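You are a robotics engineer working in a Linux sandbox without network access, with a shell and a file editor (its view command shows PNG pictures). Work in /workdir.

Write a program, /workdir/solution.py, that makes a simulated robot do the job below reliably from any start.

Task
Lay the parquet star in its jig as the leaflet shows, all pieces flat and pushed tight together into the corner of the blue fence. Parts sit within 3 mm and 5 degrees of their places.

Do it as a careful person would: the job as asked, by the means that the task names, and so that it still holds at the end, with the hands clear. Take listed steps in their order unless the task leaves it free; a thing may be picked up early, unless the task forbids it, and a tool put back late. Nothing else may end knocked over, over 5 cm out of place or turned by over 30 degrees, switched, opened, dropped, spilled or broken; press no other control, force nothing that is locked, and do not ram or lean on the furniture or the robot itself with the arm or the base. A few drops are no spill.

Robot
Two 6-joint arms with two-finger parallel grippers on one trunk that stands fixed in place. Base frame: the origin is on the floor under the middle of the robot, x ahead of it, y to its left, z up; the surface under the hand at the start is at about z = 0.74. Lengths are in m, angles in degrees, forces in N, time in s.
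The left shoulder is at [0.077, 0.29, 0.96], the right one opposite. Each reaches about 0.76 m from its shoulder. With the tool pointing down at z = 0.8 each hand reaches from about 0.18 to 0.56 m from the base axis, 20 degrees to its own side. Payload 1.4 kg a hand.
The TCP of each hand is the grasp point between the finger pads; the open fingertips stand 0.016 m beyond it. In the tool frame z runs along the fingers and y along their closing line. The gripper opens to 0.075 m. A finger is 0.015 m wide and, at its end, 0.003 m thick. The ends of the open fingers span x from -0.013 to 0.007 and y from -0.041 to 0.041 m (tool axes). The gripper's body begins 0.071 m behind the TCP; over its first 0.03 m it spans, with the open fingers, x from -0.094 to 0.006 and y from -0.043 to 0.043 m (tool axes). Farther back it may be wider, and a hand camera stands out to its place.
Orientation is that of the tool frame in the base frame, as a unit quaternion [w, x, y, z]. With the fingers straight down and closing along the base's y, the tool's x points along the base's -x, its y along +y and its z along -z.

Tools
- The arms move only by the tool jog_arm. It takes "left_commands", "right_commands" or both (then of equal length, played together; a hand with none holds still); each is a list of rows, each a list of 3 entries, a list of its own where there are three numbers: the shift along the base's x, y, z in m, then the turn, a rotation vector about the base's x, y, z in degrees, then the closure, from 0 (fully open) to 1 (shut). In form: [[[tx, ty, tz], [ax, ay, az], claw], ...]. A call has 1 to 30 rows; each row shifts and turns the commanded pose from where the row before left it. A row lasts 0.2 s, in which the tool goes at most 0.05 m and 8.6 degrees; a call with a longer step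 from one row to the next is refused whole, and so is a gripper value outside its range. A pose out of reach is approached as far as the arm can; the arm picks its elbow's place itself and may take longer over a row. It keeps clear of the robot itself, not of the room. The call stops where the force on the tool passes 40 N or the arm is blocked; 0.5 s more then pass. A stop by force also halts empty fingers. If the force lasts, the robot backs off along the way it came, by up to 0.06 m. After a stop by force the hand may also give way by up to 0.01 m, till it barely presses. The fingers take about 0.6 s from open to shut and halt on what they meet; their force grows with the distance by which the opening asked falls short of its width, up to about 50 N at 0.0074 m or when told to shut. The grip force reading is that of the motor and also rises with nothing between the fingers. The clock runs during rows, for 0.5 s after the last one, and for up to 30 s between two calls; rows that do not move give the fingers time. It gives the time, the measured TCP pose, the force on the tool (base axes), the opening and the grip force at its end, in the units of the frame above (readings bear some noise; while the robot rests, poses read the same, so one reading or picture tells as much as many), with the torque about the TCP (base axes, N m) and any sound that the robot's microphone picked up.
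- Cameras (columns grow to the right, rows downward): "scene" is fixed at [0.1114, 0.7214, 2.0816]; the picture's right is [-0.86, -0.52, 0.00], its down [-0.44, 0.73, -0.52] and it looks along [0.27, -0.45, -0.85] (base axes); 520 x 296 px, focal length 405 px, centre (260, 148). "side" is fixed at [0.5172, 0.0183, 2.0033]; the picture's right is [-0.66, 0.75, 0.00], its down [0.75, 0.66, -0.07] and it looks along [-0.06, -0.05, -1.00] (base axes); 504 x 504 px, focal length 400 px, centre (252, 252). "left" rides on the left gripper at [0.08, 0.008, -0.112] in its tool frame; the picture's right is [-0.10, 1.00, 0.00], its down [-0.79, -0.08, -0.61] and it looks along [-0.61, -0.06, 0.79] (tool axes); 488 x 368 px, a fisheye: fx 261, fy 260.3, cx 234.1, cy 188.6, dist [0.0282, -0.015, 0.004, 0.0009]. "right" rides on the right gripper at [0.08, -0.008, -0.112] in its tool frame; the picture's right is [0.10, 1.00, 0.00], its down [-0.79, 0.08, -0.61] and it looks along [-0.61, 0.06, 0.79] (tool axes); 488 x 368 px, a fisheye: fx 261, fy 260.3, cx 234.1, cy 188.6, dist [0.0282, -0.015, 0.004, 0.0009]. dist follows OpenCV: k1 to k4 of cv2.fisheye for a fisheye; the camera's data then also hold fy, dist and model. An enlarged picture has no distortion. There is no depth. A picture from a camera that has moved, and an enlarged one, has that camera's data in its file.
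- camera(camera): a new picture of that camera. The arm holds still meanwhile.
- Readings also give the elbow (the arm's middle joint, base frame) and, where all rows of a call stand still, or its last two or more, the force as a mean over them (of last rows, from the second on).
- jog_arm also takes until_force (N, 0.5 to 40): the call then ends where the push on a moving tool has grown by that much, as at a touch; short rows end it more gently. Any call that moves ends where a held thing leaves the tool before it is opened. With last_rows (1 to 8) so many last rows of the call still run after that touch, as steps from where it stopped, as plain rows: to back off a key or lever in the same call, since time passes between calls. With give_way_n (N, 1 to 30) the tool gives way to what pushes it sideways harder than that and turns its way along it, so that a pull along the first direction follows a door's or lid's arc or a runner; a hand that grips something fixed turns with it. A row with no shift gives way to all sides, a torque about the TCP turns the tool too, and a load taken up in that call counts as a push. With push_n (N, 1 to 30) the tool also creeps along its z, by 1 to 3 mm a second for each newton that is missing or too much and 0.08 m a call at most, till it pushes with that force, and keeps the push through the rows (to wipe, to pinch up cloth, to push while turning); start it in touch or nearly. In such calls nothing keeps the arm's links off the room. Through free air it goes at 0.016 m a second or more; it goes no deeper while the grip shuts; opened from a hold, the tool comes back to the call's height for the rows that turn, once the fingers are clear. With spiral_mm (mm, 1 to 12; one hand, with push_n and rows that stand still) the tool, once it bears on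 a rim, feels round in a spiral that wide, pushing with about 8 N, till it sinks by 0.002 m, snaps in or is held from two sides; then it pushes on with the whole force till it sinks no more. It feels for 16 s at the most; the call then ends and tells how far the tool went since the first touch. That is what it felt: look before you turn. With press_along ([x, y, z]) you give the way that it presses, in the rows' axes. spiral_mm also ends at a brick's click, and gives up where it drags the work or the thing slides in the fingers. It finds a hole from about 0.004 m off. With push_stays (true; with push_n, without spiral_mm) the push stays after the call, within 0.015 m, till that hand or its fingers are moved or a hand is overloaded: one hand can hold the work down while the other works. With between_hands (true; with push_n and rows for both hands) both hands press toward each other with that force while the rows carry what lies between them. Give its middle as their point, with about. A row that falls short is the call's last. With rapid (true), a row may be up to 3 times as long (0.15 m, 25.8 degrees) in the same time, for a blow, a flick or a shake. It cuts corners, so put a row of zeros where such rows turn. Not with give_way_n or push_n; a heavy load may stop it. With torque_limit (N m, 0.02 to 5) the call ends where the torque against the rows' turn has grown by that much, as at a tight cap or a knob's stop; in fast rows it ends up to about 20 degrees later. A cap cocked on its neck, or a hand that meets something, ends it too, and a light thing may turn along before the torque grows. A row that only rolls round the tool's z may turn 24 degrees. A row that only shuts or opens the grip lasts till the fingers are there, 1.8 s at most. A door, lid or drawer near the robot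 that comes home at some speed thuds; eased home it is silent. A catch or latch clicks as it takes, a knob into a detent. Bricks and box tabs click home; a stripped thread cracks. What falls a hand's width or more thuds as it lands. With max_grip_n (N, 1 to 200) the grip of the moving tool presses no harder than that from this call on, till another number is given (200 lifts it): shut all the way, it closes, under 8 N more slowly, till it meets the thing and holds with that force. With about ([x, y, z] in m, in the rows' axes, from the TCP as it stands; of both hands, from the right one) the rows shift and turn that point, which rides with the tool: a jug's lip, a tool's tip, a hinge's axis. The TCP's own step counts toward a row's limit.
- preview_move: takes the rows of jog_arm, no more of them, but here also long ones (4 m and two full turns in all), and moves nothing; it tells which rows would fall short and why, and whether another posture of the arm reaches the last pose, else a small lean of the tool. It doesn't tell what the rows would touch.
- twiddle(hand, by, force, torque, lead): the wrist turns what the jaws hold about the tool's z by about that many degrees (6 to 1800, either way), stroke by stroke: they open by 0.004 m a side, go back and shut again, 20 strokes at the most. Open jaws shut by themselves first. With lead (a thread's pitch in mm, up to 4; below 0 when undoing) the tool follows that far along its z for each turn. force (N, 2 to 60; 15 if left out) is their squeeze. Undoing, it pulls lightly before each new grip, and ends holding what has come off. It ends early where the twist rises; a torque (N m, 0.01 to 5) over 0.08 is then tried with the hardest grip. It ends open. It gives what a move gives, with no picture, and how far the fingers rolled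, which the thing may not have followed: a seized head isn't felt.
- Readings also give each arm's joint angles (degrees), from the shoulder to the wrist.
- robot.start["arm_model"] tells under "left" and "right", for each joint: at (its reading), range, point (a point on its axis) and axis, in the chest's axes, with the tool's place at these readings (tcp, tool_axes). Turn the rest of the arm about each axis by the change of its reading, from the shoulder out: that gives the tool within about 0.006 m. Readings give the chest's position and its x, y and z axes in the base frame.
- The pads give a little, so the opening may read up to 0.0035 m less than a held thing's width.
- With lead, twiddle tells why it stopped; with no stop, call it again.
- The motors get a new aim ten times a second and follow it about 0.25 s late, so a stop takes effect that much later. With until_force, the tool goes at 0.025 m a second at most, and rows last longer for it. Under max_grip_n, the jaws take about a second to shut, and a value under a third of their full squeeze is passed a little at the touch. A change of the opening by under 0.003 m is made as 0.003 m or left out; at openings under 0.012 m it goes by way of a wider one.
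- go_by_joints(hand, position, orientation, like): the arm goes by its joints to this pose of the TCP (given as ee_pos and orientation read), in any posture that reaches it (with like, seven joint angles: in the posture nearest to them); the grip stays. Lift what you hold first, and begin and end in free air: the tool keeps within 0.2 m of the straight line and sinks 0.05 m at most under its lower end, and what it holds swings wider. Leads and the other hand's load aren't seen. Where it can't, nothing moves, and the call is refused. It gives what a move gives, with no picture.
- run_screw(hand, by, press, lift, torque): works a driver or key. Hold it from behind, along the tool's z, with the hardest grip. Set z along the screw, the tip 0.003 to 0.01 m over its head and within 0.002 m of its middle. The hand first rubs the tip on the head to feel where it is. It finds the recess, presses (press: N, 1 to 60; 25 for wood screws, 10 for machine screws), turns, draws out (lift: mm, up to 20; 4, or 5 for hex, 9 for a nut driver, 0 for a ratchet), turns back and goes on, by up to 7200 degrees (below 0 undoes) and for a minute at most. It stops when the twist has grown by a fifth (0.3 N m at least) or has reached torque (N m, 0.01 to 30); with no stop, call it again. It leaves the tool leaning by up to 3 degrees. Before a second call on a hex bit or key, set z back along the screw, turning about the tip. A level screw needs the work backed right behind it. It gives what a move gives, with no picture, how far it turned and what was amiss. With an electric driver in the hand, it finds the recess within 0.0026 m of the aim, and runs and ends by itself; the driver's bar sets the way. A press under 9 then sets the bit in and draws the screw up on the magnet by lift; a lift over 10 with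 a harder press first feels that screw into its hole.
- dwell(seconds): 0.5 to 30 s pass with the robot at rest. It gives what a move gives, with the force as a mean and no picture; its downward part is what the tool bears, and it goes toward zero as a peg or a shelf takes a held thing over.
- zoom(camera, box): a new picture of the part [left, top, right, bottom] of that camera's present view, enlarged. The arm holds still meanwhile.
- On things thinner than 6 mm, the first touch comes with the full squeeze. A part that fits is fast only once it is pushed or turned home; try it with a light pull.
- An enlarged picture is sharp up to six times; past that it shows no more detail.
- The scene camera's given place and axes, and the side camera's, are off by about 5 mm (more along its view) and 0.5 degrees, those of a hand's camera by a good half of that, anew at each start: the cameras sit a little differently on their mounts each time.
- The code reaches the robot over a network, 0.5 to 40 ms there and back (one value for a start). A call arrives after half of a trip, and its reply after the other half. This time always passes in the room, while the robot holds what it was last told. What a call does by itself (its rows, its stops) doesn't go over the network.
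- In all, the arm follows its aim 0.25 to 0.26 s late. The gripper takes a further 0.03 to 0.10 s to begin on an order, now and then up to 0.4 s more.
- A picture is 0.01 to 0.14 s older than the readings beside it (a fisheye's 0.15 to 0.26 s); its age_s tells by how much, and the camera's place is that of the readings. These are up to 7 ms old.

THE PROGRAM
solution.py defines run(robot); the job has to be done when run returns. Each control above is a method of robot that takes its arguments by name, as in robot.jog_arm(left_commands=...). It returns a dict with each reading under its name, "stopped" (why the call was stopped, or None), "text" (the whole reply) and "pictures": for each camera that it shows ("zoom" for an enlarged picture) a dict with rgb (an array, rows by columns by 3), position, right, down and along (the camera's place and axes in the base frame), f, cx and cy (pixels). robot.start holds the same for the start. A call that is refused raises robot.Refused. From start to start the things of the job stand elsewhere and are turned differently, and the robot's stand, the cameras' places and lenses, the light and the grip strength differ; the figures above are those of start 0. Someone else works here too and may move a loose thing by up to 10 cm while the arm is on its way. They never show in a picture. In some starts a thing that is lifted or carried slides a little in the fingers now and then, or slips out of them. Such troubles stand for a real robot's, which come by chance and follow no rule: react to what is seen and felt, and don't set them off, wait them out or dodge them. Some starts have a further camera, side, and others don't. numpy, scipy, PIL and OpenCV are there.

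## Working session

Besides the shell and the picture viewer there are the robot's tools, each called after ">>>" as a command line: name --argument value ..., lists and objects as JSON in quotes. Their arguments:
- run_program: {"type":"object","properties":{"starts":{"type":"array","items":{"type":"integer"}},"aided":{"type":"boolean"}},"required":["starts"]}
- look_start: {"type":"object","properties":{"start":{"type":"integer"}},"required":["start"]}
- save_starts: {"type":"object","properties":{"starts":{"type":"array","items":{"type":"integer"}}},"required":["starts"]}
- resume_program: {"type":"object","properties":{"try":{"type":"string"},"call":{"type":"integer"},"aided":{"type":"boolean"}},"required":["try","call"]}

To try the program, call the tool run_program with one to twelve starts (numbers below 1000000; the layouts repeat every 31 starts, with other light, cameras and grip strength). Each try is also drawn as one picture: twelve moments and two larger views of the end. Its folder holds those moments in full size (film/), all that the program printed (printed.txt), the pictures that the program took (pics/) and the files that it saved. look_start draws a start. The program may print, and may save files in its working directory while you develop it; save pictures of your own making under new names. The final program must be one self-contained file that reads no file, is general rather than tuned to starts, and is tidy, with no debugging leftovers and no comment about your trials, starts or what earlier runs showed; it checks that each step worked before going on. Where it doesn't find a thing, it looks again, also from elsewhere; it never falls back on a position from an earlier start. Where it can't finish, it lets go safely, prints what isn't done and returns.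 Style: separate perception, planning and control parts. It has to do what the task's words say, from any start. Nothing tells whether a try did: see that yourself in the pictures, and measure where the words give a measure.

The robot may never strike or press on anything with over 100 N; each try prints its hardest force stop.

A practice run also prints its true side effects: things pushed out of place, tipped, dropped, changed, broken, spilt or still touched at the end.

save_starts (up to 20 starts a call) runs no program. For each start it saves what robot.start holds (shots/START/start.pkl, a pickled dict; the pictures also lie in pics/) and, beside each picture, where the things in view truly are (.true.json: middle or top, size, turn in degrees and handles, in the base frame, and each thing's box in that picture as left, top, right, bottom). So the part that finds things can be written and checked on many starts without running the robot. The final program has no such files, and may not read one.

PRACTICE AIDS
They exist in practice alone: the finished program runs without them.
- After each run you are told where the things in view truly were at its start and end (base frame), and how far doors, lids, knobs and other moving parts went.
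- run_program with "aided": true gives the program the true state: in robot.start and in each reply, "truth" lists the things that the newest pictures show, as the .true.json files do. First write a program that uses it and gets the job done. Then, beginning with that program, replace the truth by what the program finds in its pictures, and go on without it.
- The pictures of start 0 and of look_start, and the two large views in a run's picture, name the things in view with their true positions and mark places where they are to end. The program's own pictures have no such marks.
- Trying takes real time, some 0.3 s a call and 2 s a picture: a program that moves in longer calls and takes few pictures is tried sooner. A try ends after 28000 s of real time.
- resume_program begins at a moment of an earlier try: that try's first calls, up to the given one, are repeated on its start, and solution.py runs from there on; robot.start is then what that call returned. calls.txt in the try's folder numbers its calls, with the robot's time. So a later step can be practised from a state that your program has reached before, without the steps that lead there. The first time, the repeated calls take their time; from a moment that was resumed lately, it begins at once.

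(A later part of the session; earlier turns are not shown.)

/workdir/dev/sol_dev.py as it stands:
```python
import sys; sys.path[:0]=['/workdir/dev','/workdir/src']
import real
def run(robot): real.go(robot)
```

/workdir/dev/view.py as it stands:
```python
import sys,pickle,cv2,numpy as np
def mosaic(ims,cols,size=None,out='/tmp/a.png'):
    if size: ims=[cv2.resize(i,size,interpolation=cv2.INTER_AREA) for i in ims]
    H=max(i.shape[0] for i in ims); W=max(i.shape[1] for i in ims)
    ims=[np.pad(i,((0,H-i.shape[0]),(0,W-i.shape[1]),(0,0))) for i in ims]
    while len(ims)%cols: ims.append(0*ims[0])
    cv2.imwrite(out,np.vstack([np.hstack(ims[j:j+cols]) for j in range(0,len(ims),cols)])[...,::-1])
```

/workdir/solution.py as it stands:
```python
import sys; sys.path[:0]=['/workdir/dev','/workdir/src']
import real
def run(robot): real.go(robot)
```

```bash
cd /workdir && cp dev/sol_dev.py solution.py && rm -rf dev/src_v5 && cp -r src dev/src_v5 && df -h /workdir | tail -1 && du -sh runs
```

```text
/dev/vda        252G   11G   71G  13% /
8.1G	runs
```

>>> run_program --starts '[150,152,154,156,131,132,134,139,141,147,148,149]'

```text
start 150: the program ran to its end; ended at 1786 s after 704 calls; force stops 0; side effects: none; picture: runs/041_start150/film.png
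truly, at the start (base frame, m): maple diamond middle [0.333, 0.02, 0.749], turned -123.0 degrees; walnut diamond middle [0.382, -0.238, 0.749], turned -168.0 degrees; maple diamond middle [0.446, 0.22, 0.749], turned -88.0 degrees; walnut diamond middle [0.34, -0.342, 0.749], turned -46.0 degrees; maple diamond middle [0.329, -0.148, 0.749], turned 27.0 degrees; walnut diamond middle [0.345, 0.376, 0.749], turned -100.0 degrees; maple diamond middle [0.429, -0.376, 0.749], turned -89.0 degrees; walnut diamond middle [0.422, 0.39, 0.749], turned -95.0 degrees; oak square middle [0.531, 0.449, 0.749], turned -43.0 degrees; cherry triangle middle [0.357, 0.237, 0.749], turned 151.0 degrees; ash border strip middle [0.613, 0.316, 0.749], turned -86.0 degrees; oak square middle [0.529, -0.204, 0.749], turned -74.0 degrees; cherry triangle middle [0.388, -0.534, 0.749], turned 112.0 degrees; ash border strip middle [0.615, -0.305, 0.749], turned -90.0 degrees; oak square middle [0.528, 0.19, 0.749], turned 60.0 degrees; cherry triangle middle [0.531, 0.303, 0.749], turned -128.0 degrees
truly, at the end (base frame, m): maple diamond middle [0.502, 0.048, 0.761], turned -67.0 degrees; walnut diamond middle [0.568, -0.018, 0.761], turned 157.0 degrees; maple diamond middle [0.568, 0.021, 0.761], turned -158.0 degrees; walnut diamond middle [0.541, 0.048, 0.761], turned 68.0 degrees; maple diamond middle [0.541, -0.045, 0.761], turned 112.0 degrees; walnut diamond middle [0.502, -0.045, 0.761], turned 68.0 degrees; maple diamond middle [0.474, -0.018, 0.761], turned 23.0 degrees; walnut diamond middle [0.475, 0.021, 0.761], turned -22.0 degrees; oak square middle [0.587, 0.067, 0.761], turned -90.0 degrees; cherry triangle middle [0.521, 0.075, 0.761], turned -180.0 degrees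; ash border strip middle [0.521, 0.108, 0.761], turned 180.0 degrees; oak square middle [0.587, -0.064, 0.761], turned -90.0 degrees; cherry triangle middle [0.447, 0.002, 0.761], turned -89.0 degrees; ash border strip middle [0.521, -0.107, 0.761], turned 0.0 degrees; oak square middle [0.455, 0.067, 0.761], turned -90.0 degrees; cherry triangle middle [0.595, 0.001, 0.761], turned 90.0 degrees
DONE {'fetch': 4, 'push': 48, 'carry': 22} cpu 222 max err 1.2

start 152: the program ran to its end; ended at 1693 s after 662 calls; force stops 0; side effects: none; picture: runs/041_start152/film.png
truly, at the start (base frame, m): maple diamond middle [0.282, 0.204, 0.749], turned -114.0 degrees; walnut diamond middle [0.261, 0.048, 0.749], turned 63.0 degrees; maple diamond middle [0.394, 0.281, 0.749], turned -81.0 degrees; walnut diamond middle [0.289, -0.306, 0.749], turned -78.0 degrees; maple diamond middle [0.355, -0.414, 0.749], turned -16.0 degrees; walnut diamond middle [0.293, 0.36, 0.749], turned 79.0 degrees; maple diamond middle [0.49, -0.504, 0.749], turned 1.0 degrees; walnut diamond middle [0.471, 0.354, 0.749], turned -89.0 degrees; oak square middle [0.469, 0.242, 0.749], turned -98.0 degrees; cherry triangle middle [0.318, 0.508, 0.749], turned -25.0 degrees; ash border strip middle [0.541, 0.33, 0.749], turned -89.0 degrees; oak square middle [0.477, -0.203, 0.749], turned -81.0 degrees; cherry triangle middle [0.474, -0.411, 0.749], turned -168.0 degrees; ash border strip middle [0.561, -0.289, 0.749], turned -93.0 degrees; oak square middle [0.698, 0.277, 0.749], turned -163.0 degrees; cherry triangle middle [0.404, 0.515, 0.749], turned 102.0 degrees
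truly, at the end (base frame, m): maple diamond middle [0.425, -0.018, 0.761], turned -158.0 degrees; walnut diamond middle [0.452, -0.045, 0.761], turned 67.0 degrees; maple diamond middle [0.452, 0.048, 0.761], turned -67.0 degrees; walnut diamond middle [0.425, 0.021, 0.761], turned -22.0 degrees; maple diamond middle [0.491, -0.045, 0.761], turned 112.0 degrees; walnut diamond middle [0.518, -0.018, 0.761], turned 157.0 degrees; maple diamond middle [0.518, 0.021, 0.761], turned 22.0 degrees; walnut diamond middle [0.491, 0.048, 0.761], turned -112.0 degrees; oak square middle [0.537, 0.067, 0.761], turned -90.0 degrees; cherry triangle middle [0.471, -0.072, 0.761], turned 0.0 degrees; ash border strip middle [0.578, 0.001, 0.761], turned 90.0 degrees; oak square middle [0.537, -0.064, 0.761], turned -90.0 degrees; cherry triangle middle [0.471, 0.075, 0.761], turned -180.0 degrees; ash border strip middle [0.471, 0.108, 0.761], turned 180.0 degrees; oak square middle [0.405, -0.064, 0.761], turned 90.0 degrees; cherry triangle middle [0.545, 0.001, 0.761], turned 90.0 degrees
DONE {'carry': 22, 'push': 37, 'fetch': 2} cpu 188 max err 2.2

start 154: the program ran to its end; ended at 1602 s after 644 calls; force stops 0; side effects: none; picture: runs/041_start154/film.png
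truly, at the start (base frame, m): maple diamond middle [0.305, 0.219, 0.749], turned -89.0 degrees; walnut diamond middle [0.292, -0.213, 0.749], turned -74.0 degrees; maple diamond middle [0.431, 0.232, 0.749], turned -61.0 degrees; walnut diamond middle [0.398, -0.495, 0.749], turned -81.0 degrees; maple diamond middle [0.275, -0.427, 0.749], turned 94.0 degrees; walnut diamond middle [0.306, 0.377, 0.749], turned 95.0 degrees; maple diamond middle [0.357, -0.328, 0.749], turned -178.0 degrees; walnut diamond middle [0.378, 0.382, 0.749], turned -79.0 degrees; oak square middle [0.704, 0.301, 0.749], turned 129.0 degrees; cherry triangle middle [0.475, 0.365, 0.749], turned 3.0 degrees; ash border strip middle [0.563, 0.296, 0.749], turned -97.0 degrees; oak square middle [0.411, -0.195, 0.749], turned -54.0 degrees; cherry triangle middle [0.743, -0.274, 0.749], turned -33.0 degrees; ash border strip middle [0.556, -0.418, 0.749], turned 87.0 degrees; oak square middle [0.358, 0.504, 0.749], turned 147.0 degrees; cherry triangle middle [0.569, 0.512, 0.749], turned -151.0 degrees
truly, at the end (base frame, m): maple diamond middle [0.452, 0.048, 0.761], turned -67.0 degrees; walnut diamond middle [0.452, -0.045, 0.761], turned -113.0 degrees; maple diamond middle [0.518, 0.021, 0.761], turned 22.0 degrees; walnut diamond middle [0.518, -0.018, 0.761], turned -23.0 degrees; maple diamond middle [0.425, -0.018, 0.761], turned -158.0 degrees; walnut diamond middle [0.423, 0.021, 0.761], turned 157.0 degrees; maple diamond middle [0.491, -0.045, 0.761], turned 112.0 degrees; walnut diamond middle [0.491, 0.048, 0.761], turned -112.0 degrees; oak square middle [0.406, -0.064, 0.761], turned 0.0 degrees; cherry triangle middle [0.471, -0.072, 0.761], turned 0.0 degrees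; ash border strip middle [0.578, 0.001, 0.761], turned 90.0 degrees; oak square middle [0.406, 0.067, 0.761], turned 90.0 degrees; cherry triangle middle [0.396, 0.0, 0.761], turned -90.0 degrees; ash border strip middle [0.471, 0.108, 0.761], turned 180.0 degrees; oak square middle [0.537, 0.067, 0.761], turned 90.0 degrees; cherry triangle middle [0.545, 0.001, 0.761], turned 90.0 degrees
DONE {'carry': 22, 'push': 39, 'fetch': 4} cpu 167 max err 1.3

start 156: the program ran to its end; ended at 1690 s after 668 calls; force stops 1, the hardest at 40 N; side effects: none; picture: runs/041_start156/film.png
truly, at the start (base frame, m): maple diamond middle [0.317, 0.29, 0.749], turned -104.0 degrees; walnut diamond middle [0.305, -0.194, 0.749], turned -91.0 degrees; maple diamond middle [0.403, 0.281, 0.749], turned 80.0 degrees; walnut diamond middle [0.365, -0.196, 0.749], turned -88.0 degrees; maple diamond middle [0.383, -0.417, 0.749], turned -70.0 degrees; walnut diamond middle [0.308, 0.413, 0.749], turned -91.0 degrees; maple diamond middle [0.725, -0.295, 0.749], turned -51.0 degrees; walnut diamond middle [0.405, 0.464, 0.749], turned 91.0 degrees; oak square middle [0.275, 0.091, 0.749], turned -18.0 degrees; cherry triangle middle [0.68, 0.377, 0.749], turned 75.0 degrees; ash border strip middle [0.554, 0.336, 0.749], turned -98.0 degrees; oak square middle [0.305, -0.302, 0.749], turned 22.0 degrees; cherry triangle middle [0.467, -0.115, 0.749], turned -45.0 degrees; ash border strip middle [0.558, -0.244, 0.749], turned 94.0 degrees; oak square middle [0.475, 0.383, 0.749], turned -102.0 degrees; cherry triangle middle [0.405, 0.58, 0.749], turned 131.0 degrees
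truly, at the end (base frame, m): maple diamond middle [0.452, 0.098, 0.761], turned -68.0 degrees; walnut diamond middle [0.452, 0.005, 0.761], turned -113.0 degrees; maple diamond middle [0.518, 0.071, 0.761], turned -158.0 degrees; walnut diamond middle [0.423, 0.071, 0.761], turned -23.0 degrees; maple diamond middle [0.491, 0.004, 0.761], turned -68.0 degrees; walnut diamond middle [0.518, 0.032, 0.761], turned 157.0 degrees; maple diamond middle [0.424, 0.032, 0.761], turned 23.0 degrees; walnut diamond middle [0.491, 0.098, 0.761], turned -113.0 degrees; oak square middle [0.406, -0.015, 0.761], turned 90.0 degrees; cherry triangle middle [0.397, 0.051, 0.761], turned -90.0 degrees; ash border strip middle [0.578, 0.051, 0.761], turned 90.0 degrees; oak square middle [0.405, 0.117, 0.761], turned 180.0 degrees; cherry triangle middle [0.47, -0.024, 0.761], turned 0.0 degrees; ash border strip middle [0.471, 0.158, 0.761], turned -180.0 degrees; oak square middle [0.537, 0.117, 0.761], turned -90.0 degrees; cherry triangle middle [0.545, 0.051, 0.761], turned 90.0 degrees
DONE {'carry': 23, 'push': 39, 'fetch': 5} cpu 175 max err 1.4

start 131: the program ran to its end; ended at 1940 s after 765 calls; force stops 0; side effects: none; picture: runs/041_start131/film.png
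truly, at the start (base frame, m): maple diamond middle [0.288, 0.146, 0.749], turned -110.0 degrees; walnut diamond middle [0.252, -0.189, 0.749], turned -85.0 degrees; maple diamond middle [0.296, 0.273, 0.749], turned -175.0 degrees; walnut diamond middle [0.369, -0.241, 0.749], turned -87.0 degrees; maple diamond middle [0.274, -0.369, 0.749], turned -155.0 degrees; walnut diamond middle [0.319, 0.387, 0.749], turned 95.0 degrees; maple diamond middle [0.471, -0.346, 0.749], turned -90.0 degrees; walnut diamond middle [0.384, 0.368, 0.749], turned -91.0 degrees; oak square middle [0.394, 0.201, 0.749], turned -90.0 degrees; cherry triangle middle [0.461, 0.286, 0.749], turned -72.0 degrees; ash border strip middle [0.551, 0.31, 0.749], turned -98.0 degrees; oak square middle [0.465, -0.25, 0.749], turned -93.0 degrees; cherry triangle middle [0.36, -0.491, 0.749], turned -169.0 degrees; ash border strip middle [0.546, -0.435, 0.749], turned -87.0 degrees; oak square middle [0.715, 0.265, 0.749], turned -109.0 degrees; cherry triangle middle [0.503, 0.508, 0.749], turned -22.0 degrees
truly, at the end (base frame, m): maple diamond middle [0.452, 0.048, 0.761], turned -67.0 degrees; walnut diamond middle [0.452, -0.046, 0.761], turned 67.0 degrees; maple diamond middle [0.425, -0.018, 0.761], turned 22.0 degrees; walnut diamond middle [0.491, 0.048, 0.761], turned -112.0 degrees; maple diamond middle [0.491, -0.045, 0.761], turned 112.0 degrees; walnut diamond middle [0.423, 0.02, 0.761], turned 157.0 degrees; maple diamond middle [0.518, 0.021, 0.761], turned 22.0 degrees; walnut diamond middle [0.518, -0.018, 0.761], turned 157.0 degrees; oak square middle [0.537, 0.067, 0.761], turned 0.0 degrees; cherry triangle middle [0.396, -0.001, 0.761], turned -90.0 degrees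; ash border strip middle [0.578, 0.001, 0.761], turned 90.0 degrees; oak square middle [0.404, 0.067, 0.761], turned 0.0 degrees; cherry triangle middle [0.545, 0.001, 0.761], turned 90.0 degrees; ash border strip middle [0.471, 0.108, 0.761], turned 180.0 degrees; oak square middle [0.405, -0.065, 0.761], turned 180.0 degrees; cherry triangle middle [0.472, -0.073, 0.761], turned 0.0 degrees
DONE {'carry': 25, 'push': 45, 'fetch': 2} cpu 201 max err 1.2

start 132: the program ran to its end; ended at 1696 s after 665 calls; force stops 0; side effects: none; picture: runs/041_start132/film.png
truly, at the start (base frame, m): maple diamond middle [0.31, 0.099, 0.749], turned -113.0 degrees; walnut diamond middle [0.275, -0.185, 0.749], turned -55.0 degrees; maple diamond middle [0.39, 0.093, 0.749], turned -94.0 degrees; walnut diamond middle [0.326, -0.339, 0.749], turned -156.0 degrees; maple diamond middle [0.27, -0.461, 0.749], turned -58.0 degrees; walnut diamond middle [0.304, 0.226, 0.749], turned -105.0 degrees; maple diamond middle [0.377, -0.454, 0.749], turned -76.0 degrees; walnut diamond middle [0.39, 0.226, 0.749], turned -90.0 degrees; oak square middle [0.464, 0.156, 0.749], turned 76.0 degrees; cherry triangle middle [0.364, 0.359, 0.749], turned -5.0 degrees; ash border strip middle [0.565, 0.155, 0.749], turned -90.0 degrees; oak square middle [0.666, -0.527, 0.749], turned -178.0 degrees; cherry triangle middle [0.699, -0.381, 0.749], turned 167.0 degrees; ash border strip middle [0.471, -0.448, 0.749], turned -88.0 degrees; oak square middle [0.284, -0.03, 0.749], turned 42.0 degrees; cherry triangle middle [0.503, 0.298, 0.749], turned 71.0 degrees
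truly, at the end (base frame, m): maple diamond middle [0.491, -0.195, 0.761], turned 112.0 degrees; walnut diamond middle [0.425, -0.129, 0.761], turned -22.0 degrees; maple diamond middle [0.452, -0.102, 0.761], turned 112.0 degrees; walnut diamond middle [0.518, -0.168, 0.761], turned 157.0 degrees; maple diamond middle [0.425, -0.168, 0.761], turned 22.0 degrees; walnut diamond middle [0.452, -0.196, 0.761], turned -113.0 degrees; maple diamond middle [0.518, -0.129, 0.761], turned 22.0 degrees; walnut diamond middle [0.491, -0.102, 0.761], turned -113.0 degrees; oak square middle [0.405, -0.083, 0.761], turned 0.0 degrees; cherry triangle middle [0.397, -0.148, 0.761], turned -90.0 degrees; ash border strip middle [0.471, -0.042, 0.761], turned -180.0 degrees; oak square middle [0.405, -0.215, 0.761], turned -90.0 degrees; cherry triangle middle [0.471, -0.075, 0.761], turned 180.0 degrees; ash border strip middle [0.578, -0.149, 0.761], turned 90.0 degrees; oak square middle [0.537, -0.215, 0.761], turned 90.0 degrees; cherry triangle middle [0.471, -0.223, 0.761], turned -1.0 degrees
UNFINISHED piece 20 of 20 (ash strip) could not be laid {'carry': 23, 'push': 45, 'seek': 1, 'fetch': 83, 'anew': 1} cpu 576 max err 3.0

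start 134: the program ran to its end; ended at 2311 s after 927 calls; force stops 0; side effects: none; picture: runs/041_start134/film.png
truly, at the start (base frame, m): maple diamond middle [0.336, 0.18, 0.749], turned -83.0 degrees; walnut diamond middle [0.342, -0.224, 0.749], turned 90.0 degrees; maple diamond middle [0.524, 0.219, 0.749], turned -83.0 degrees; walnut diamond middle [0.417, -0.261, 0.749], turned -93.0 degrees; maple diamond middle [0.336, -0.361, 0.749], turned -84.0 degrees; walnut diamond middle [0.348, 0.321, 0.749], turned 149.0 degrees; maple diamond middle [0.464, -0.553, 0.749], turned -170.0 degrees; walnut diamond middle [0.451, 0.377, 0.749], turned -91.0 degrees; oak square middle [0.792, 0.345, 0.749], turned 91.0 degrees; cherry triangle middle [0.427, 0.214, 0.749], turned 166.0 degrees; ash border strip middle [0.605, 0.297, 0.749], turned -90.0 degrees; oak square middle [0.324, -0.032, 0.749], turned -104.0 degrees; cherry triangle middle [0.356, -0.475, 0.749], turned -85.0 degrees; ash border strip middle [0.617, -0.33, 0.749], turned 96.0 degrees; oak square middle [0.535, 0.321, 0.749], turned -71.0 degrees; cherry triangle middle [0.548, 0.488, 0.749], turned 19.0 degrees
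truly, at the end (base frame, m): maple diamond middle [0.502, 0.048, 0.761], turned -67.0 degrees; walnut diamond middle [0.568, -0.018, 0.761], turned 157.0 degrees; maple diamond middle [0.568, 0.021, 0.761], turned -158.0 degrees; walnut diamond middle [0.541, 0.048, 0.761], turned -112.0 degrees; maple diamond middle [0.475, -0.018, 0.761], turned 23.0 degrees; walnut diamond middle [0.474, 0.021, 0.761], turned 158.0 degrees; maple diamond middle [0.541, -0.045, 0.761], turned -68.0 degrees; walnut diamond middle [0.502, -0.046, 0.761], turned -112.0 degrees; oak square middle [0.456, -0.065, 0.761], turned -180.0 degrees; cherry triangle middle [0.595, 0.001, 0.761], turned 90.0 degrees; ash border strip middle [0.628, 0.001, 0.761], turned 90.0 degrees; oak square middle [0.455, 0.067, 0.761], turned -90.0 degrees; cherry triangle middle [0.522, -0.073, 0.761], turned 0.0 degrees; ash border strip middle [0.521, 0.108, 0.761], turned -180.0 degrees; oak square middle [0.587, 0.067, 0.761], turned -90.0 degrees; cherry triangle middle [0.447, 0.001, 0.761], turned -89.0 degrees
DONE {'fetch': 11, 'push': 64, 'carry': 28, 'anew': 1, 'seek': 2, 'rescue': 1} cpu 259 max err 2.0

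start 139: the program ran to its end; ended at 1559 s after 631 calls; force stops 0; side effects: none; picture: runs/041_start139/film.png
truly, at the start (base frame, m): maple diamond middle [0.402, 0.21, 0.749], turned -7.0 degrees; walnut diamond middle [0.351, -0.226, 0.749], turned -86.0 degrees; maple diamond middle [0.325, 0.07, 0.749], turned 106.0 degrees; walnut diamond middle [0.417, -0.23, 0.749], turned -97.0 degrees; maple diamond middle [0.373, -0.435, 0.749], turned -99.0 degrees; walnut diamond middle [0.34, 0.344, 0.749], turned -130.0 degrees; maple diamond middle [0.448, -0.363, 0.749], turned -84.0 degrees; walnut diamond middle [0.433, 0.353, 0.749], turned -95.0 degrees; oak square middle [0.523, 0.211, 0.749], turned -95.0 degrees; cherry triangle middle [0.674, 0.502, 0.749], turned -13.0 degrees; ash border strip middle [0.588, 0.302, 0.749], turned -92.0 degrees; oak square middle [0.519, -0.208, 0.749], turned 4.0 degrees; cherry triangle middle [0.537, -0.376, 0.749], turned 166.0 degrees; ash border strip middle [0.621, -0.354, 0.749], turned 91.0 degrees; oak square middle [0.517, 0.323, 0.749], turned -91.0 degrees; cherry triangle middle [0.395, 0.463, 0.749], turned -148.0 degrees
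truly, at the end (base frame, m): maple diamond middle [0.568, 0.021, 0.761], turned 22.0 degrees; walnut diamond middle [0.568, -0.018, 0.761], turned -22.0 degrees; maple diamond middle [0.502, 0.048, 0.761], turned 113.0 degrees; walnut diamond middle [0.502, -0.045, 0.761], turned -113.0 degrees; maple diamond middle [0.541, -0.045, 0.761], turned -68.0 degrees; walnut diamond middle [0.474, 0.021, 0.761], turned 158.0 degrees; maple diamond middle [0.475, -0.018, 0.761], turned 22.0 degrees; walnut diamond middle [0.541, 0.048, 0.761], turned -112.0 degrees; oak square middle [0.455, 0.067, 0.761], turned -180.0 degrees; cherry triangle middle [0.521, -0.072, 0.761], turned 0.0 degrees; ash border strip middle [0.628, 0.001, 0.761], turned 90.0 degrees; oak square middle [0.587, -0.064, 0.761], turned 0.0 degrees; cherry triangle middle [0.447, 0.001, 0.761], turned -90.0 degrees; ash border strip middle [0.521, 0.108, 0.761], turned 180.0 degrees; oak square middle [0.587, 0.067, 0.761], turned -90.0 degrees; cherry triangle middle [0.521, 0.075, 0.761], turned -180.0 degrees
DONE {'carry': 25, 'push': 37, 'fetch': 3} cpu 168 max err 1.2

start 141: the program ran to its end; ended at 1911 s after 774 calls; force stops 0; side effects: none; picture: runs/041_start141/film.png
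truly, at the start (base frame, m): maple diamond middle [0.278, 0.115, 0.749], turned -72.0 degrees; walnut diamond middle [0.483, -0.143, 0.749], turned 63.0 degrees; maple diamond middle [0.309, 0.313, 0.749], turned -173.0 degrees; walnut diamond middle [0.381, -0.183, 0.749], turned -92.0 degrees; maple diamond middle [0.298, -0.185, 0.749], turned 114.0 degrees; walnut diamond middle [0.314, 0.534, 0.749], turned 57.0 degrees; maple diamond middle [0.35, -0.289, 0.749], turned 171.0 degrees; walnut diamond middle [0.389, 0.389, 0.749], turned -16.0 degrees; oak square middle [0.429, 0.245, 0.749], turned -91.0 degrees; cherry triangle middle [0.429, 0.463, 0.749], turned -179.0 degrees; ash border strip middle [0.565, 0.355, 0.749], turned -90.0 degrees; oak square middle [0.285, -0.052, 0.749], turned -127.0 degrees; cherry triangle middle [0.603, -0.461, 0.749], turned 29.0 degrees; ash border strip middle [0.565, -0.255, 0.749], turned -90.0 degrees; oak square middle [0.503, 0.346, 0.749], turned -104.0 degrees; cherry triangle middle [0.49, 0.545, 0.749], turned -91.0 degrees
truly, at the end (base frame, m): maple diamond middle [0.424, 0.032, 0.761], turned -157.0 degrees; walnut diamond middle [0.452, 0.004, 0.761], turned 68.0 degrees; maple diamond middle [0.452, 0.098, 0.761], turned 113.0 degrees; walnut diamond middle [0.491, 0.098, 0.761], turned -112.0 degrees; maple diamond middle [0.518, 0.071, 0.761], turned -158.0 degrees; walnut diamond middle [0.518, 0.032, 0.761], turned -22.0 degrees; maple diamond middle [0.491, 0.005, 0.761], turned -68.0 degrees; walnut diamond middle [0.425, 0.071, 0.761], turned -22.0 degrees; oak square middle [0.406, 0.117, 0.761], turned -90.0 degrees; cherry triangle middle [0.471, 0.125, 0.761], turned -180.0 degrees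; ash border strip middle [0.578, 0.051, 0.761], turned 90.0 degrees; oak square middle [0.406, -0.015, 0.761], turned 1.0 degrees; cherry triangle middle [0.397, 0.052, 0.761], turned -90.0 degrees; ash border strip middle [0.47, 0.158, 0.761], turned 180.0 degrees; oak square middle [0.537, 0.117, 0.761], turned -90.0 degrees; cherry triangle middle [0.545, 0.051, 0.761], turned 90.0 degrees
DONE {'search': 1, 'carry': 23, 'push': 50, 'fetch': 2} cpu 212 max err 2.1

start 147: the program ran to its end; ended at 1703 s after 662 calls; force stops 0; side effects: none; picture: runs/041_start147/film.png
truly, at the start (base frame, m): maple diamond middle [0.26, 0.254, 0.749], turned 65.0 degrees; walnut diamond middle [0.297, -0.157, 0.749], turned 169.0 degrees; maple diamond middle [0.374, 0.285, 0.749], turned -156.0 degrees; walnut diamond middle [0.405, -0.174, 0.749], turned -100.0 degrees; maple diamond middle [0.291, -0.395, 0.749], turned 51.0 degrees; walnut diamond middle [0.314, 0.408, 0.749], turned -88.0 degrees; maple diamond middle [0.388, -0.323, 0.749], turned -89.0 degrees; walnut diamond middle [0.431, 0.418, 0.749], turned -56.0 degrees; oak square middle [0.483, 0.284, 0.749], turned 84.0 degrees; cherry triangle middle [0.711, 0.354, 0.749], turned 171.0 degrees; ash border strip middle [0.563, 0.332, 0.749], turned -95.0 degrees; oak square middle [0.487, -0.161, 0.749], turned -90.0 degrees; cherry triangle middle [0.765, -0.221, 0.749], turned -158.0 degrees; ash border strip middle [0.562, -0.256, 0.749], turned -83.0 degrees; oak square middle [0.591, 0.572, 0.749], turned 105.0 degrees; cherry triangle middle [0.442, 0.582, 0.749], turned 70.0 degrees
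truly, at the end (base frame, m): maple diamond middle [0.425, 0.032, 0.761], turned 23.0 degrees; walnut diamond middle [0.452, 0.004, 0.761], turned -111.0 degrees; maple diamond middle [0.452, 0.098, 0.761], turned 112.0 degrees; walnut diamond middle [0.518, 0.032, 0.761], turned 158.0 degrees; maple diamond middle [0.491, 0.005, 0.761], turned -67.0 degrees; walnut diamond middle [0.425, 0.071, 0.761], turned -22.0 degrees; maple diamond middle [0.518, 0.071, 0.761], turned 22.0 degrees; walnut diamond middle [0.491, 0.098, 0.761], turned -112.0 degrees; oak square middle [0.406, -0.015, 0.761], turned 1.0 degrees; cherry triangle middle [0.471, 0.125, 0.761], turned -180.0 degrees; ash border strip middle [0.578, 0.051, 0.761], turned 90.0 degrees; oak square middle [0.537, -0.014, 0.761], turned -90.0 degrees; cherry triangle middle [0.398, 0.051, 0.761], turned -90.0 degrees; ash border strip middle [0.471, -0.057, 0.761], turned 0.0 degrees; oak square middle [0.537, 0.117, 0.761], turned 90.0 degrees; cherry triangle middle [0.472, -0.023, 0.761], turned 0.0 degrees
DONE {'carry': 21, 'push': 40, 'seek': 1, 'fetch': 2} cpu 196 max err 1.7

start 148: the program ran to its end; ended at 1849 s after 711 calls; force stops 0; side effects: none; picture: runs/041_start148/film.png
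truly, at the start (base frame, m): maple diamond middle [0.351, 0.291, 0.749], turned 83.0 degrees; walnut diamond middle [0.325, -0.042, 0.749], turned -85.0 degrees; maple diamond middle [0.419, 0.292, 0.749], turned -93.0 degrees; walnut diamond middle [0.461, -0.162, 0.749], turned 69.0 degrees; maple diamond middle [0.42, -0.315, 0.749], turned 152.0 degrees; walnut diamond middle [0.364, 0.405, 0.749], turned 5.0 degrees; maple diamond middle [0.538, -0.25, 0.749], turned 90.0 degrees; walnut diamond middle [0.505, 0.468, 0.749], turned -7.0 degrees; oak square middle [0.397, 0.56, 0.749], turned -85.0 degrees; cherry triangle middle [0.508, 0.305, 0.749], turned 50.0 degrees; ash border strip middle [0.618, 0.364, 0.749], turned -91.0 degrees; oak square middle [0.378, -0.159, 0.749], turned -95.0 degrees; cherry triangle middle [0.535, -0.487, 0.749], turned -173.0 degrees; ash border strip middle [0.627, -0.277, 0.749], turned -89.0 degrees; oak square middle [0.787, 0.39, 0.749], turned -159.0 degrees; cherry triangle middle [0.61, 0.547, 0.749], turned -153.0 degrees
truly, at the end (base frame, m): maple diamond middle [0.502, 0.098, 0.761], turned 112.0 degrees; walnut diamond middle [0.475, 0.071, 0.761], turned -22.0 degrees; maple diamond middle [0.568, 0.071, 0.761], turned -158.0 degrees; walnut diamond middle [0.568, 0.032, 0.761], turned -23.0 degrees; maple diamond middle [0.475, 0.032, 0.761], turned -158.0 degrees; walnut diamond middle [0.502, 0.005, 0.761], turned -112.0 degrees; maple diamond middle [0.541, 0.005, 0.761], turned 113.0 degrees; walnut diamond middle [0.541, 0.098, 0.761], turned -113.0 degrees; oak square middle [0.587, 0.117, 0.761], turned 180.0 degrees; cherry triangle middle [0.522, -0.024, 0.761], turned 0.0 degrees; ash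 border strip middle [0.628, 0.051, 0.761], turned 90.0 degrees; oak square middle [0.587, -0.015, 0.761], turned -180.0 degrees; cherry triangle middle [0.447, 0.051, 0.761], turned -90.0 degrees; ash border strip middle [0.521, 0.158, 0.761], turned 180.0 degrees; oak square middle [0.456, -0.015, 0.761], turned -180.0 degrees; cherry triangle middle [0.595, 0.051, 0.761], turned 90.0 degrees
DONE {'fetch': 8, 'push': 43, 'carry': 23, 'anew': 1} cpu 211 max err 1.8

start 149: the program ran to its end; ended at 2145 s after 866 calls; force stops 0; side effects: none; picture: runs/041_start149/film.png
truly, at the start (base frame, m): maple diamond middle [0.312, 0.198, 0.749], turned -114.0 degrees; walnut diamond middle [0.28, -0.256, 0.749], turned 142.0 degrees; maple diamond middle [0.424, 0.477, 0.749], turned 111.0 degrees; walnut diamond middle [0.386, -0.28, 0.749], turned -87.0 degrees; maple diamond middle [0.358, -0.406, 0.749], turned -161.0 degrees; walnut diamond middle [0.326, 0.338, 0.749], turned -20.0 degrees; maple diamond middle [0.552, -0.547, 0.749], turned 11.0 degrees; walnut diamond middle [0.772, 0.271, 0.749], turned 66.0 degrees; oak square middle [0.413, 0.157, 0.749], turned 87.0 degrees; cherry triangle middle [0.441, 0.308, 0.749], turned -103.0 degrees; ash border strip middle [0.548, 0.235, 0.749], turned -78.0 degrees; oak square middle [0.706, -0.35, 0.749], turned 170.0 degrees; cherry triangle middle [0.471, -0.459, 0.749], turned -177.0 degrees; ash border strip middle [0.578, -0.369, 0.749], turned -89.0 degrees; oak square middle [0.311, 0.46, 0.749], turned -87.0 degrees; cherry triangle middle [0.651, 0.433, 0.749], turned -137.0 degrees
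truly, at the end (base frame, m): maple diamond middle [0.491, -0.095, 0.761], turned 112.0 degrees; walnut diamond middle [0.518, -0.068, 0.761], turned 157.0 degrees; maple diamond middle [0.452, -0.002, 0.761], turned 113.0 degrees; walnut diamond middle [0.491, -0.002, 0.761], turned -112.0 degrees; maple diamond middle [0.518, -0.029, 0.761], turned -158.0 degrees; walnut diamond middle [0.425, -0.029, 0.761], turned -22.0 degrees; maple diamond middle [0.425, -0.068, 0.761], turned 22.0 degrees; walnut diamond middle [0.452, -0.095, 0.761], turned -113.0 degrees; oak square middle [0.537, 0.017, 0.761], turned 180.0 degrees; cherry triangle middle [0.545, -0.049, 0.761], turned 90.0 degrees; ash border strip middle [0.471, 0.058, 0.761], turned 180.0 degrees; oak square middle [0.406, -0.114, 0.761], turned -90.0 degrees; cherry triangle middle [0.471, 0.025, 0.761], turned -180.0 degrees; ash border strip middle [0.578, -0.049, 0.761], turned 90.0 degrees; oak square middle [0.405, 0.017, 0.761], turned 90.0 degrees; cherry triangle middle [0.397, -0.049, 0.761], turned -90.0 degrees
DONE {'search': 3, 'carry': 22, 'push': 51, 'anew': 1, 'fetch': 9} cpu 242 max err 1.5
```

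```bash
cd /workdir; awk '/===== C/{f=1} f' runs/041_start132/log.txt | grep -v "fetch \[" | head -90 | cut -c1-220; tail -3 runs/041_start132/log.txt | cut -c1-600
```

```text
1130 ===== C
1140       pic 121 r tip [-0.3   1.41  0.99] seen 1 0.92  
1146 PUSH right r12 (606,-459,-92) (640,-420,749 h-45 t32 r0) open 0 by [-36.   1.] gain 11.2 expect (584,-459,-85)
1148     lower True [2.71 3.66 0.87] F [-4.4  0.4  1. ]
1149     stroke lag [ 6.5   3.59 -1.95] F [ 6.7 -0.2  0. ]
1153       pic 122 r tip [-0.12 -0.08 -0.21] seen 1 0.90  r12 moved 6
1153    pushed (589,-458,-83) miss [4.99 0.99] 2.1 | 
1154 CARRY right r12 (589,-458,-83) (589,-461,748 h-83 t35 r0) open 46 -> (-130,-243,0) final cost 2.0
1156     lower True [ 2.73  3.96 -0.55] F [ 2.  -0.1  0. ]
1157     shut 26.8
1157     picked True 26.8
1161       pic 123 r tip [ 0.25 -1.2   0.26] seen 17 0.88  held 0.77 [-3.69  0.1   2.81] -0.3
1163     lower True [-0.7   1.98 -0.27] F [0.1 0.3 1.9]
1167       pic 124 r tip [ 0.81  0.26 -0.41] seen 14 0.92  r12 moved 7
1167    carried True off [-7.78  3.4 ] -0.3
1170 PUSH right r12 (456,-271,-0) (296,-281,760 h88 t25 r0) open 56 by [43. 16.] gain 12.7 expect (474,-265,-3)
1172     lower True [ 3.1   2.26 -0.67] F [ 0.4 -0.7  1.4]
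1173     stroke lag [-19.11  -0.87  -1.29] F [-7.6 -2.7  7.4]
1178       pic 125 r tip [-0.03  0.48 -0.25] seen 13 0.95  
1178    pushed (473,-266,-2) miss [-0.46 -1.28] 1.3 | S4(-1.1,-0.0,-0.8) C(0.0,-6.8,-1.8)
1180 PUSH right r12 (473,-266,-2) (558,-299,759 h-94 t18 r0) open 56 by [ 6. 17.] gain 5.3 expect (473,-260,-0)
1184     lower True [2.76 3.28 1.2 ] F [ 0.9 -1.   1.6]
1185     stroke lag [-1.63 -3.77  0.98] F [-8.6 -3.1  3.1]
1188       pic 126 r tip [-0.81  2.29  0.07] seen 7 0.93  
1188    pushed (472,-262,-0) miss [-0.32 -2.26] 0.3 | D7(-0.5,-0.9,-1.4) S4(-1.2,-0.1,-1.0) C(-0.7,-2.4,0.0)
1194 PUSH right r12 (472,-262,-0) (491,-294,758 h-100 t-6 r0) open 75 by [ 5. 23.] gain 1.3 expect (473,-260,-1)
1195     lower True [2.27 2.42 1.78] F [-1.3  0.6  1.9]
1197     stroke lag [ -0.52 -10.38  -2.16] F [-5.3 -5.5  3.8]
1203       pic 127 r tip [ 0.67  0.05 -1.04] seen 7 0.93  
1203    pushed (473,-260,-1) miss [ 0.08 -0.02] -0.2 | S4(-1.1,0.4,-0.5)
1203 ===== D
1216       pic 128 l tip [0.05 2.71 1.14] seen 1 0.77  
1223 PUSH left r4 (728,260,77) (765,211,749 h-4 t52 r-71) open 0 by [-70.  46.] gain 45.2 expect (677,298,62)
1225     lower True [-1.06  2.26 -1.19] F [-3.8  0.3  1.4]
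1227     stroke lag [ 2.39 -0.08  0.62] F [ 3.9 -1.  -1.2]
1235       pic 129 l tip [-0.02 -0.52 -0.01] seen 1 0.90  r4 moved 6
1235    pushed (680,294,60) miss [ 2.38 -4.22] -2.0 | S4(-1.1,0.4,-0.5)
1242 PUSH left r4 (680,294,60) (673,200,749 h-26 t42 r0) open 75 by [-51.  18.] gain 15.5 expect (646,306,50)
1244     lower True [-1.57  2.27 -1.51] F [-5.3  2.1  1.3]
1245     stroke lag [ 0.81  1.92 -0.65] F [ 4.8 -0.9 -2.3]
1249       pic 130 l tip [-0.19  0.13  0.07] seen 2 0.77 J0.75 r4 moved 4
1249    pushed (646,307,47) miss [-0.15  0.77] -2.8 | S4(-1.1,0.4,-0.5)
1249 CARRY left r4 (646,307,47) (648,309,748 h47 t35 r0) open 46 -> (-243,-127,-90) final cost 2.4
1251     lower True [-1.    2.18 -0.16] F [ 0.7 -0.5  1.6]
1251     shut 26.8
1251     picked True 26.8
1258       pic 131 l tip [-0.26 -0.16 -0.52] seen 17 0.85  held 0.83 [-1.63 -0.14  1.81] 0.1
1259     lower True [-0.47  4.45  3.84] F [-2.9  4.5  8.6]
1263       pic 132 l tip [ 0.58 -0.67  0.29] seen 20 0.83 J0.65 r4 moved 7
1263    carried True off [4.04 5.34] -1.2
1274 PUSH left r4 (355,-153,-91) (330,-113,761 h-46 t33 r0) open 0 by [24. 24.] gain 9.5 expect (366,-153,-90)
1276     lower True [0.23 3.24 0.27] F [-0.5  0.1  2.3]
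1278     stroke lag [-8.57 -3.86 -0.81] F [-2.2 -3.9 -0.2]
1282       pic 133 l tip [-0.22  1.06 -1.24] seen 19 0.80 J0.65 r4 moved 5
1282    pushed (367,-149,-91) miss [1.46 3.66] -1.4 | D6(1.2,-0.4,-0.7) C(-1.1,-0.6,-0.5) D(0.9,3.2,-1.4)
1304       pic 134 r tip [ 1.89 -2.49  1.35] seen 16 0.90  r4 moved 7
1314 PUSH right r4 (362,-152,-89) (319,-111,759 h29 t-14 r0) open 0 by [16. 12.] gain 3.5 expect (366,-153,-90)
1317     lower True [2.35 0.86 3.61] F [-0.1 -1.   8. ]
1318     stroke lag [-9.44 -8.19  6.74] F [-4.8 -4.9  3.7]
1321       pic 135 r tip [-0.93  1.23 -0.64] seen 14 0.86  
1321    pushed (362,-153,-90) miss [-3.91 -0.02] 0.0 | D(-4.3,-0.4,0.1)
1334       pic 136 l tip [0.23 0.24 0.86] seen 19 0.80 J0.66 r4 moved 6
1365       pic 137 r tip [ 0.11 -0.7  -0.3 ] seen 18 0.88 J0.85 r4 moved 5
1374 PUSH right r4 (361,-153,-90) (321,-137,758 h5 t-9 r0) open 0 by [14. 11.] gain 3.0 expect (366,-153,-90)
1376     lower True [2.27 2.12 3.35] F [0.6 0.3 7.7]
1377     stroke lag [-8.1  -5.73  4.43] F [-5.4 -4.4  3.7]
1382       pic 138 r tip [-1.04  1.53  1.37] seen 14 0.87  
1382    pushed (362,-153,-90) miss [-3.75 -0.01] 0.0 | T4(-1.8,-2.2,-0.8) C(-0.4,-1.0,0.0) D(-4.0,-0.4,-0.2)
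1390 PUSH right r4 (362,-153,-90) (339,-100,758 h88 t-9 r0) open 0 by [12.  7.] gain 1.9 expect (365,-153,-90)
1392     lower True [1.51 1.69 0.2 ] F [ 0.5 -0.6  1.3]
1393     stroke lag [-6.29 -5.13  1.13] F [-5.4 -2.8  2.5]
1397       pic 139 r tip [-0.38 -0.41 -0.28] seen 14 0.89  
1397    pushed (363,-153,-91) miss [-2.8  -0.31] -0.3 | A(0.1,-2.1,-0.0) B(1.1,0.1,-0.0) C(-0.8,-1.7,-0.3) D(-3.6,-0.8,-0.4)
1410       pic 140 r tip [-0.02 -0.92 -1.16] seen 14 0.92  
1413 PUSH right r4 (363,-153,-91) (327,-131,758 h-1 t1 r0) open 56 by [13.  4.] gain 2.0 expect (366,-153,-90)
1416     lower True [1.83 2.87 2.68] F [-2.8 -2.4 10.1]
1416     stroke lag [-10.35  -2.37   4.28] F [-4.9 -2.4  8.8]
1420       pic 141 r tip [ 0.68  0.83 -0.27] seen 15 0.87  r3 moved 5
1420    pushed (364,-153,-91) miss [-2.35  0.05] -0.5 | B(4.8,0.1,-0.0) D(-2.7,-0.5,-0.6)
1425 PUSH right r4 (364,-153,-91) (341,-175,759 h91 t-10 r0) open 0 by [10. 10.] gain 0.8 expect (365,-153,-90)
1428     lower True [ 1.11  1.84 -0.49] F [-0.9 -0.5  1.1]
1429     stroke lag [-3.28 -2.89  0.97] F [-2.8 -2.2  0.3]
1433       pic 142 r tip [-0.94 -0.07  0.22] seen 14 0.90  
1433    pushed (365,-153,-90) miss [0.22 0.07] 0.7 | B(5.4,-0.0,-0.1) C(-0.5,-1.3,0.2) D(-1.2,-0.3,0.5)
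1443       pic 143 r tip [-0.63 -0.15 -0.63] seen 18 0.88 J0.75 
1446 PUSH right r4 (364,-152,-89) (338,-55,758 h99 t-8 r0) open 0 by [11.  5.] gain 1.5 expect (366,-153,-90)
1448     lower True [ 2.41  1.31 -0.27] F [-1.6 -3.8  0.5]
1449     stroke lag [-0.46 -0.94 -0.12] F [-4.5 -4.1  1.2]
1453       pic 144 r tip [-0.16  0.19  0.52] seen 14 0.91  
1453    pushed (365,-153,-90) miss [-0.67 -0.17] -0.6 | B(5.5,0.0,-0.0) C(-0.4,-1.7,0.2) D(-1.4,-0.5,-0.3)
1938 fetch ['r3']
1943 UNFINISHED piece 20 of 20 (ash strip) could not be laid {'carry': 23, 'push': 45, 'seek': 1, 'fetch': 83, 'anew': 1} cpu 576
1943 A(-0.1,-0.7,-0.0) S1(0.0,0.0,-0.0) T1(-0.0,0.0,-0.3) T2(0.2,0.3,0.0) D1(0.0,0.1,-0.3) D2(0.1,0.3,-0.0) D4(0.2,0.3,-0.1) D3(0.1,0.1,-0.5) S2(0.0,-0.7,-0.0) S3(0.3,0.1,-0.1) D6(0.5,0.2,-0.1) D5(-0.0,0.1,-0.7) D8(0.7,0.2,-0.4) D7(0.1,-0.2,-0.5) S4(-0.2,0.3,-0.2) T3(-0.0,-0.1,-0.6) T4(0.5,0.3,-0.2) C(-2.1,-2.0,0.5) D(-0.7,-0.4,-0.1)
```

View /workdir/runs/041_start132/end.png

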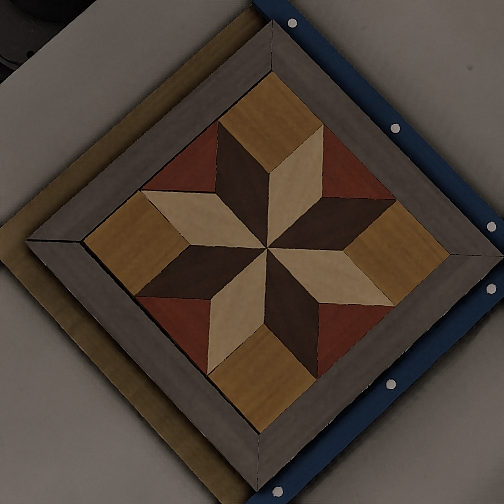

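```bash
cd /workdir && awk '$1>=1453' runs/041_start132/log.txt | head -50 | cut -c1-200; awk '$1>=1453' runs/041_start132/log.txt | grep -v "fetch \[" | tail -12 | cut -c1-200; grep -n "SEEK" -A8 runs/041_start132/log.txt | head -30 | cut -c1-200
```

```text
1453       pic 144 r tip [-0.16  0.19  0.52] seen 14 0.91  
1453    pushed (365,-153,-90) miss [-0.67 -0.17] -0.6 | B(5.5,0.0,-0.0) C(-0.4,-1.7,0.2) D(-1.4,-0.5,-0.3)
1464       pic 145 r tip [-0.35 -0.11  0.05] seen 7 0.93  
1470 PUSH right r12 (472,-261,-0) (546,-291,759 h-90 t12 r0) open 75 by [13. 16.] gain 1.3 expect (472,-260,-0)
1472     lower True [1.33 2.61 1.35] F [-0.1 -0.5  1.2]
1473     stroke lag [-6.34 -5.1   0.48] F [-7.5 -2.3  3. ]
1477       pic 146 r tip [ 0.72  0.58 -0.14] seen 7 0.92  
1477    pushed (471,-261,0) miss [-1.52 -0.42] 0.3 | B(5.4,0.1,0.0) C(-2.1,-1.1,0.4) D(-1.5,-0.5,-0.3)
1489       pic 147 l tip [-0.15 -0.05  0.64] seen 14 0.86  
1493 PUSH left r12 (471,-261,0) (342,-280,762 h-54 t53 r1) open 0 by [24.  4.] gain 2.1 expect (473,-261,-0)
1494     lower True [-0.64  3.08 -0.41] F [-1.9  5.8  1.4]
1495     stroke lag [-10.43  -2.1   -0.85] F [-7.6  5.1  2.3]
1497       pic 148 l tip [-0.87 -0.87 -0.31] seen 14 0.87  
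1497    pushed (471,-262,0) miss [-1.74 -0.93] 0.6 | B(5.4,0.1,0.0) C(-2.1,-2.0,0.5)
1497 ANEW B B(5.4,0.1,0.0) C(-2.1,-2.0,0.5)
1497 fetch ['r3']
1507 fetch ['r3']
1513 fetch ['r3']
1520 fetch ['r3']
1530 fetch ['r3']
1544 fetch ['r3']
1552 fetch ['r3']
1561 fetch ['r3']
1572 fetch ['r3']
1581 fetch ['r3']
1592 fetch ['r3']
1599 fetch ['r3']
1605 fetch ['r3']
1610 fetch ['r3']
1617 fetch ['r3']
1622 fetch ['r3']
1629 fetch ['r3']
1634 fetch ['r3']
1640 fetch ['r3']
1645 fetch ['r3']
1650 fetch ['r3']
1655 fetch ['r3']
1660 fetch ['r3']
1665 fetch ['r3']
1670 fetch ['r3']
1675 fetch ['r3']
1680 fetch ['r3']
1685 fetch ['r3']
1690 fetch ['r3']
1694 fetch ['r3']
1699 fetch ['r3']
1705 fetch ['r3']
1709 fetch ['r3']
1714 fetch ['r3']
1719 fetch ['r3']
1473     stroke lag [-6.34 -5.1   0.48] F [-7.5 -2.3  3. ]
1477       pic 146 r tip [ 0.72  0.58 -0.14] seen 7 0.92  
1477    pushed (471,-261,0) miss [-1.52 -0.42] 0.3 | B(5.4,0.1,0.0) C(-2.1,-1.1,0.4) D(-1.5,-0.5,-0.3)
1489       pic 147 l tip [-0.15 -0.05  0.64] seen 14 0.86  
1493 PUSH left r12 (471,-261,0) (342,-280,762 h-54 t53 r1) open 0 by [24.  4.] gain 2.1 expect (473,-261,-0)
1494     lower True [-0.64  3.08 -0.41] F [-1.9  5.8  1.4]
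1495     stroke lag [-10.43  -2.1   -0.85] F [-7.6  5.1  2.3]
1497       pic 148 l tip [-0.87 -0.87 -0.31] seen 14 0.87  
1497    pushed (471,-262,0) miss [-1.74 -0.93] 0.6 | B(5.4,0.1,0.0) C(-2.1,-2.0,0.5)
1497 ANEW B B(5.4,0.1,0.0) C(-2.1,-2.0,0.5)
1943 UNFINISHED piece 20 of 20 (ash strip) could not be laid {'carry': 23, 'push': 45, 'seek': 1, 'fetch': 83, 'anew': 1} cpu 576
1943 A(-0.1,-0.7,-0.0) S1(0.0,0.0,-0.0) T1(-0.0,0.0,-0.3) T2(0.2,0.3,0.0) D1(0.0,0.1,-0.3) D2(0.1,0.3,-0.0) D4(0.2,0.3,-0.1) D3(0.1,0.1,-0.5) S2(0.0,-0.7,-0.0) S3(0.3,0.1,-0.1) D6(0.5,0.2,-0.1) D5(-0.
78: 254 SEEK s18 (527,-84,90)
79- 265       pic 35 r tip [0.48 0.46 1.44] seen 10 0.84 J0.79 FOUND s18(452,-127,0)
80- 268       pic 36 r tip [-0.87  1.24  0.22] seen 7 0.88 J0.86 
81- 268    sought True (450,-128,0)
82- 269 CARRY right s18 (450,-128,0) (450,-129,758 h90 t12 r0) open 73 -> (-64,-70,-90) final cost 1.5
83- 272     lower True [-0.36  0.47  1.11] F [ 1.1 -0.3  1.7]
84- 274     shut 53.6
85- 274     picked True 53.6
86- 283       pic 37 r tip [ 0.03 -0.17  0.11] seen 4 0.91  held 0.88 [ 0.23 -0.03  0.34] 1.0
```

```bash
cd /workdir && grep -n "STOPPED" -B8 -A8 runs/041_start156/log.txt | cut -c1-200; for s in 134 148 149; do echo == $s; grep -E "ANEW|SEEK|RESCUE|RAKE|lower False|picked False|SEARCH|REVIEW" runs/041_start$s/log.txt | cut -c1-200; done
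```

```text
403-1194     lower True [ 1.01 -1.35 -0.99] F [ 0.4 -0.9  1.4]
404-1199       pic 123 l tip [-1.63 -0.74 -0.5 ] seen 1 0.89  
405-1199    carried False off [273.1  390.75] -7.3
406-1200 CARRY left r2 (598,378,-102) (598,381,748 h78 t35 r0) open 46 -> (-275,-178,95) STAGE cost 6.3
407-1203     lower True [ 2.16 -1.56 -2.23] F [-3.9  0.1  1.8]
408-1203     shut 26.9
409-1203     picked True 26.9
410-1209       pic 124 l tip [ 1.54 -0.07  1.02] seen 9 0.87  held 0.75 [-4.99 -0.11  3.24] -0.1
411:1211    STOPPED stopped in row 8 (left hand): the force on the tool passed its limit at 40 N (the readings are from after the stop); the commanded pose is now the measured one
412-1212     lower False [0. 0. 0.] F [ 1.8 -0.1  4. ]
413-1215       pic 125 l tip [-0.25 -0.29 -0.17] seen 9 0.88  held 0.36 [0. 0. 0.] 0.0
414-1216     lower False [ 3.02 -5.59  9.  ] F [-3.7  4.1 18.3]
415-1223     lower True [-0.22 -1.77  2.71] F [-0.6  0.2  0.8]
416-1231       pic 126 l tip [ 0.17 -0.05 -0.4 ] seen 1 0.89  r2 moved 8
417-1231    carried False off [281.41 392.74] 164.8
418-1232 CARRY left r2 (599,376,-102) (600,378,748 h78 t35 r0) open 46 -> (-260,-154,102) STAGE cost 6.2
419-1235     lower True [ 1.46 -0.7   3.21] F [ 1.1 -0.1  0.8]
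== 134
 104     lower False [0.9  1.19 7.18] F [-3.3  3.3 10.4]
 108     lower False [0.97 0.41 7.51] F [-1.6  1.1 12.1]
 120     lower False [ 0.08 -4.01 11.44] F [ 4.2  1.7 14.4]
 265 ANEW A A(-0.1,-3.5,-0.1)
 644     lower False [-1.75 -3.08 12.3 ] F [-7.2  7.1 14.5]
 650     lower False [-2.43 -3.24 11.19] F [ 0.3  2.9 14.7]
1312 SEEK s7 (461,-60,97)
1355 RESCUE right s7 (466,-62,768 h7 t12 r0) open 73 -> (308,-146,757 h-58 t12 r-0)  cost -0.1
1364 SEEK s7 (308,-145,121)
1799 REVIEW A(0.1,-1.5,0.0) B(-1.3,0.1,0.0) C(-1.1,-2.3,0.4) D(-0.8,-0.9,0.4)
== 148
1447 ANEW C C(-1.7,-2.2,0.1)
1570 REVIEW A(-0.1,-1.5,0.1) C(-1.5,-1.6,0.3)
== 149
  81 SEARCH, have 19
 417 ANEW A A(-0.1,-3.4,-0.1)
 972 SEARCH, have 19
1088 SEARCH, have 19
1690 REVIEW A(0.1,-1.7,0.0) C(-1.2,-1.6,0.1) D(-1.2,-0.4,0.2)
```

```bash
cd /workdir/dev && cat m.py; cat rp.py; python m.py 041_start132 2 140 141 143 147
```

```text
import sys,cv2; sys.path[:0]=['/workdir/dev']
from view import mosaic
d=sys.argv[1]; cols=int(sys.argv[2]); names=sys.argv[3:]
ims=[cv2.imread('/workdir/runs/%s/%s.%s'%(d,n,'jpg' if n.isdigit() else 'png'))[...,::-1].copy() for n in names]
for im,n in zip(ims,names): cv2.putText(im,n,(4,14),0,.5,(255,255,0),1)
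mosaic(ims,cols)
# replay helpers for snapshots
import sys; sys.path[:0]=['/workdir/src','/workdir/dev']
from tracing import *
from t12 import draw
from view import mosaic
def snap(run,n):
    W,hand,pic,reading,opening,load=pickle.load(open('/workdir/runs/%s/snap/%03d.pkl'%(run,n),'rb')); pic['rgb']=cv2.imdecode(pic['rgb'],1)
    v=View(pic); v.rgb=pic['rgb']; return W,hand,v,reading,opening,load
def annotate(W,v,k=1):
    im=cv2.resize(v.rgb,None,fx=k,fy=k,interpolation=cv2.INTER_CUBIC)
    for p in W.things: draw(v,im,p.shape,p.pose,p.level,(0,255,0) if p.seen_at==W.pictures else (255,0,255),k)
    return im
```

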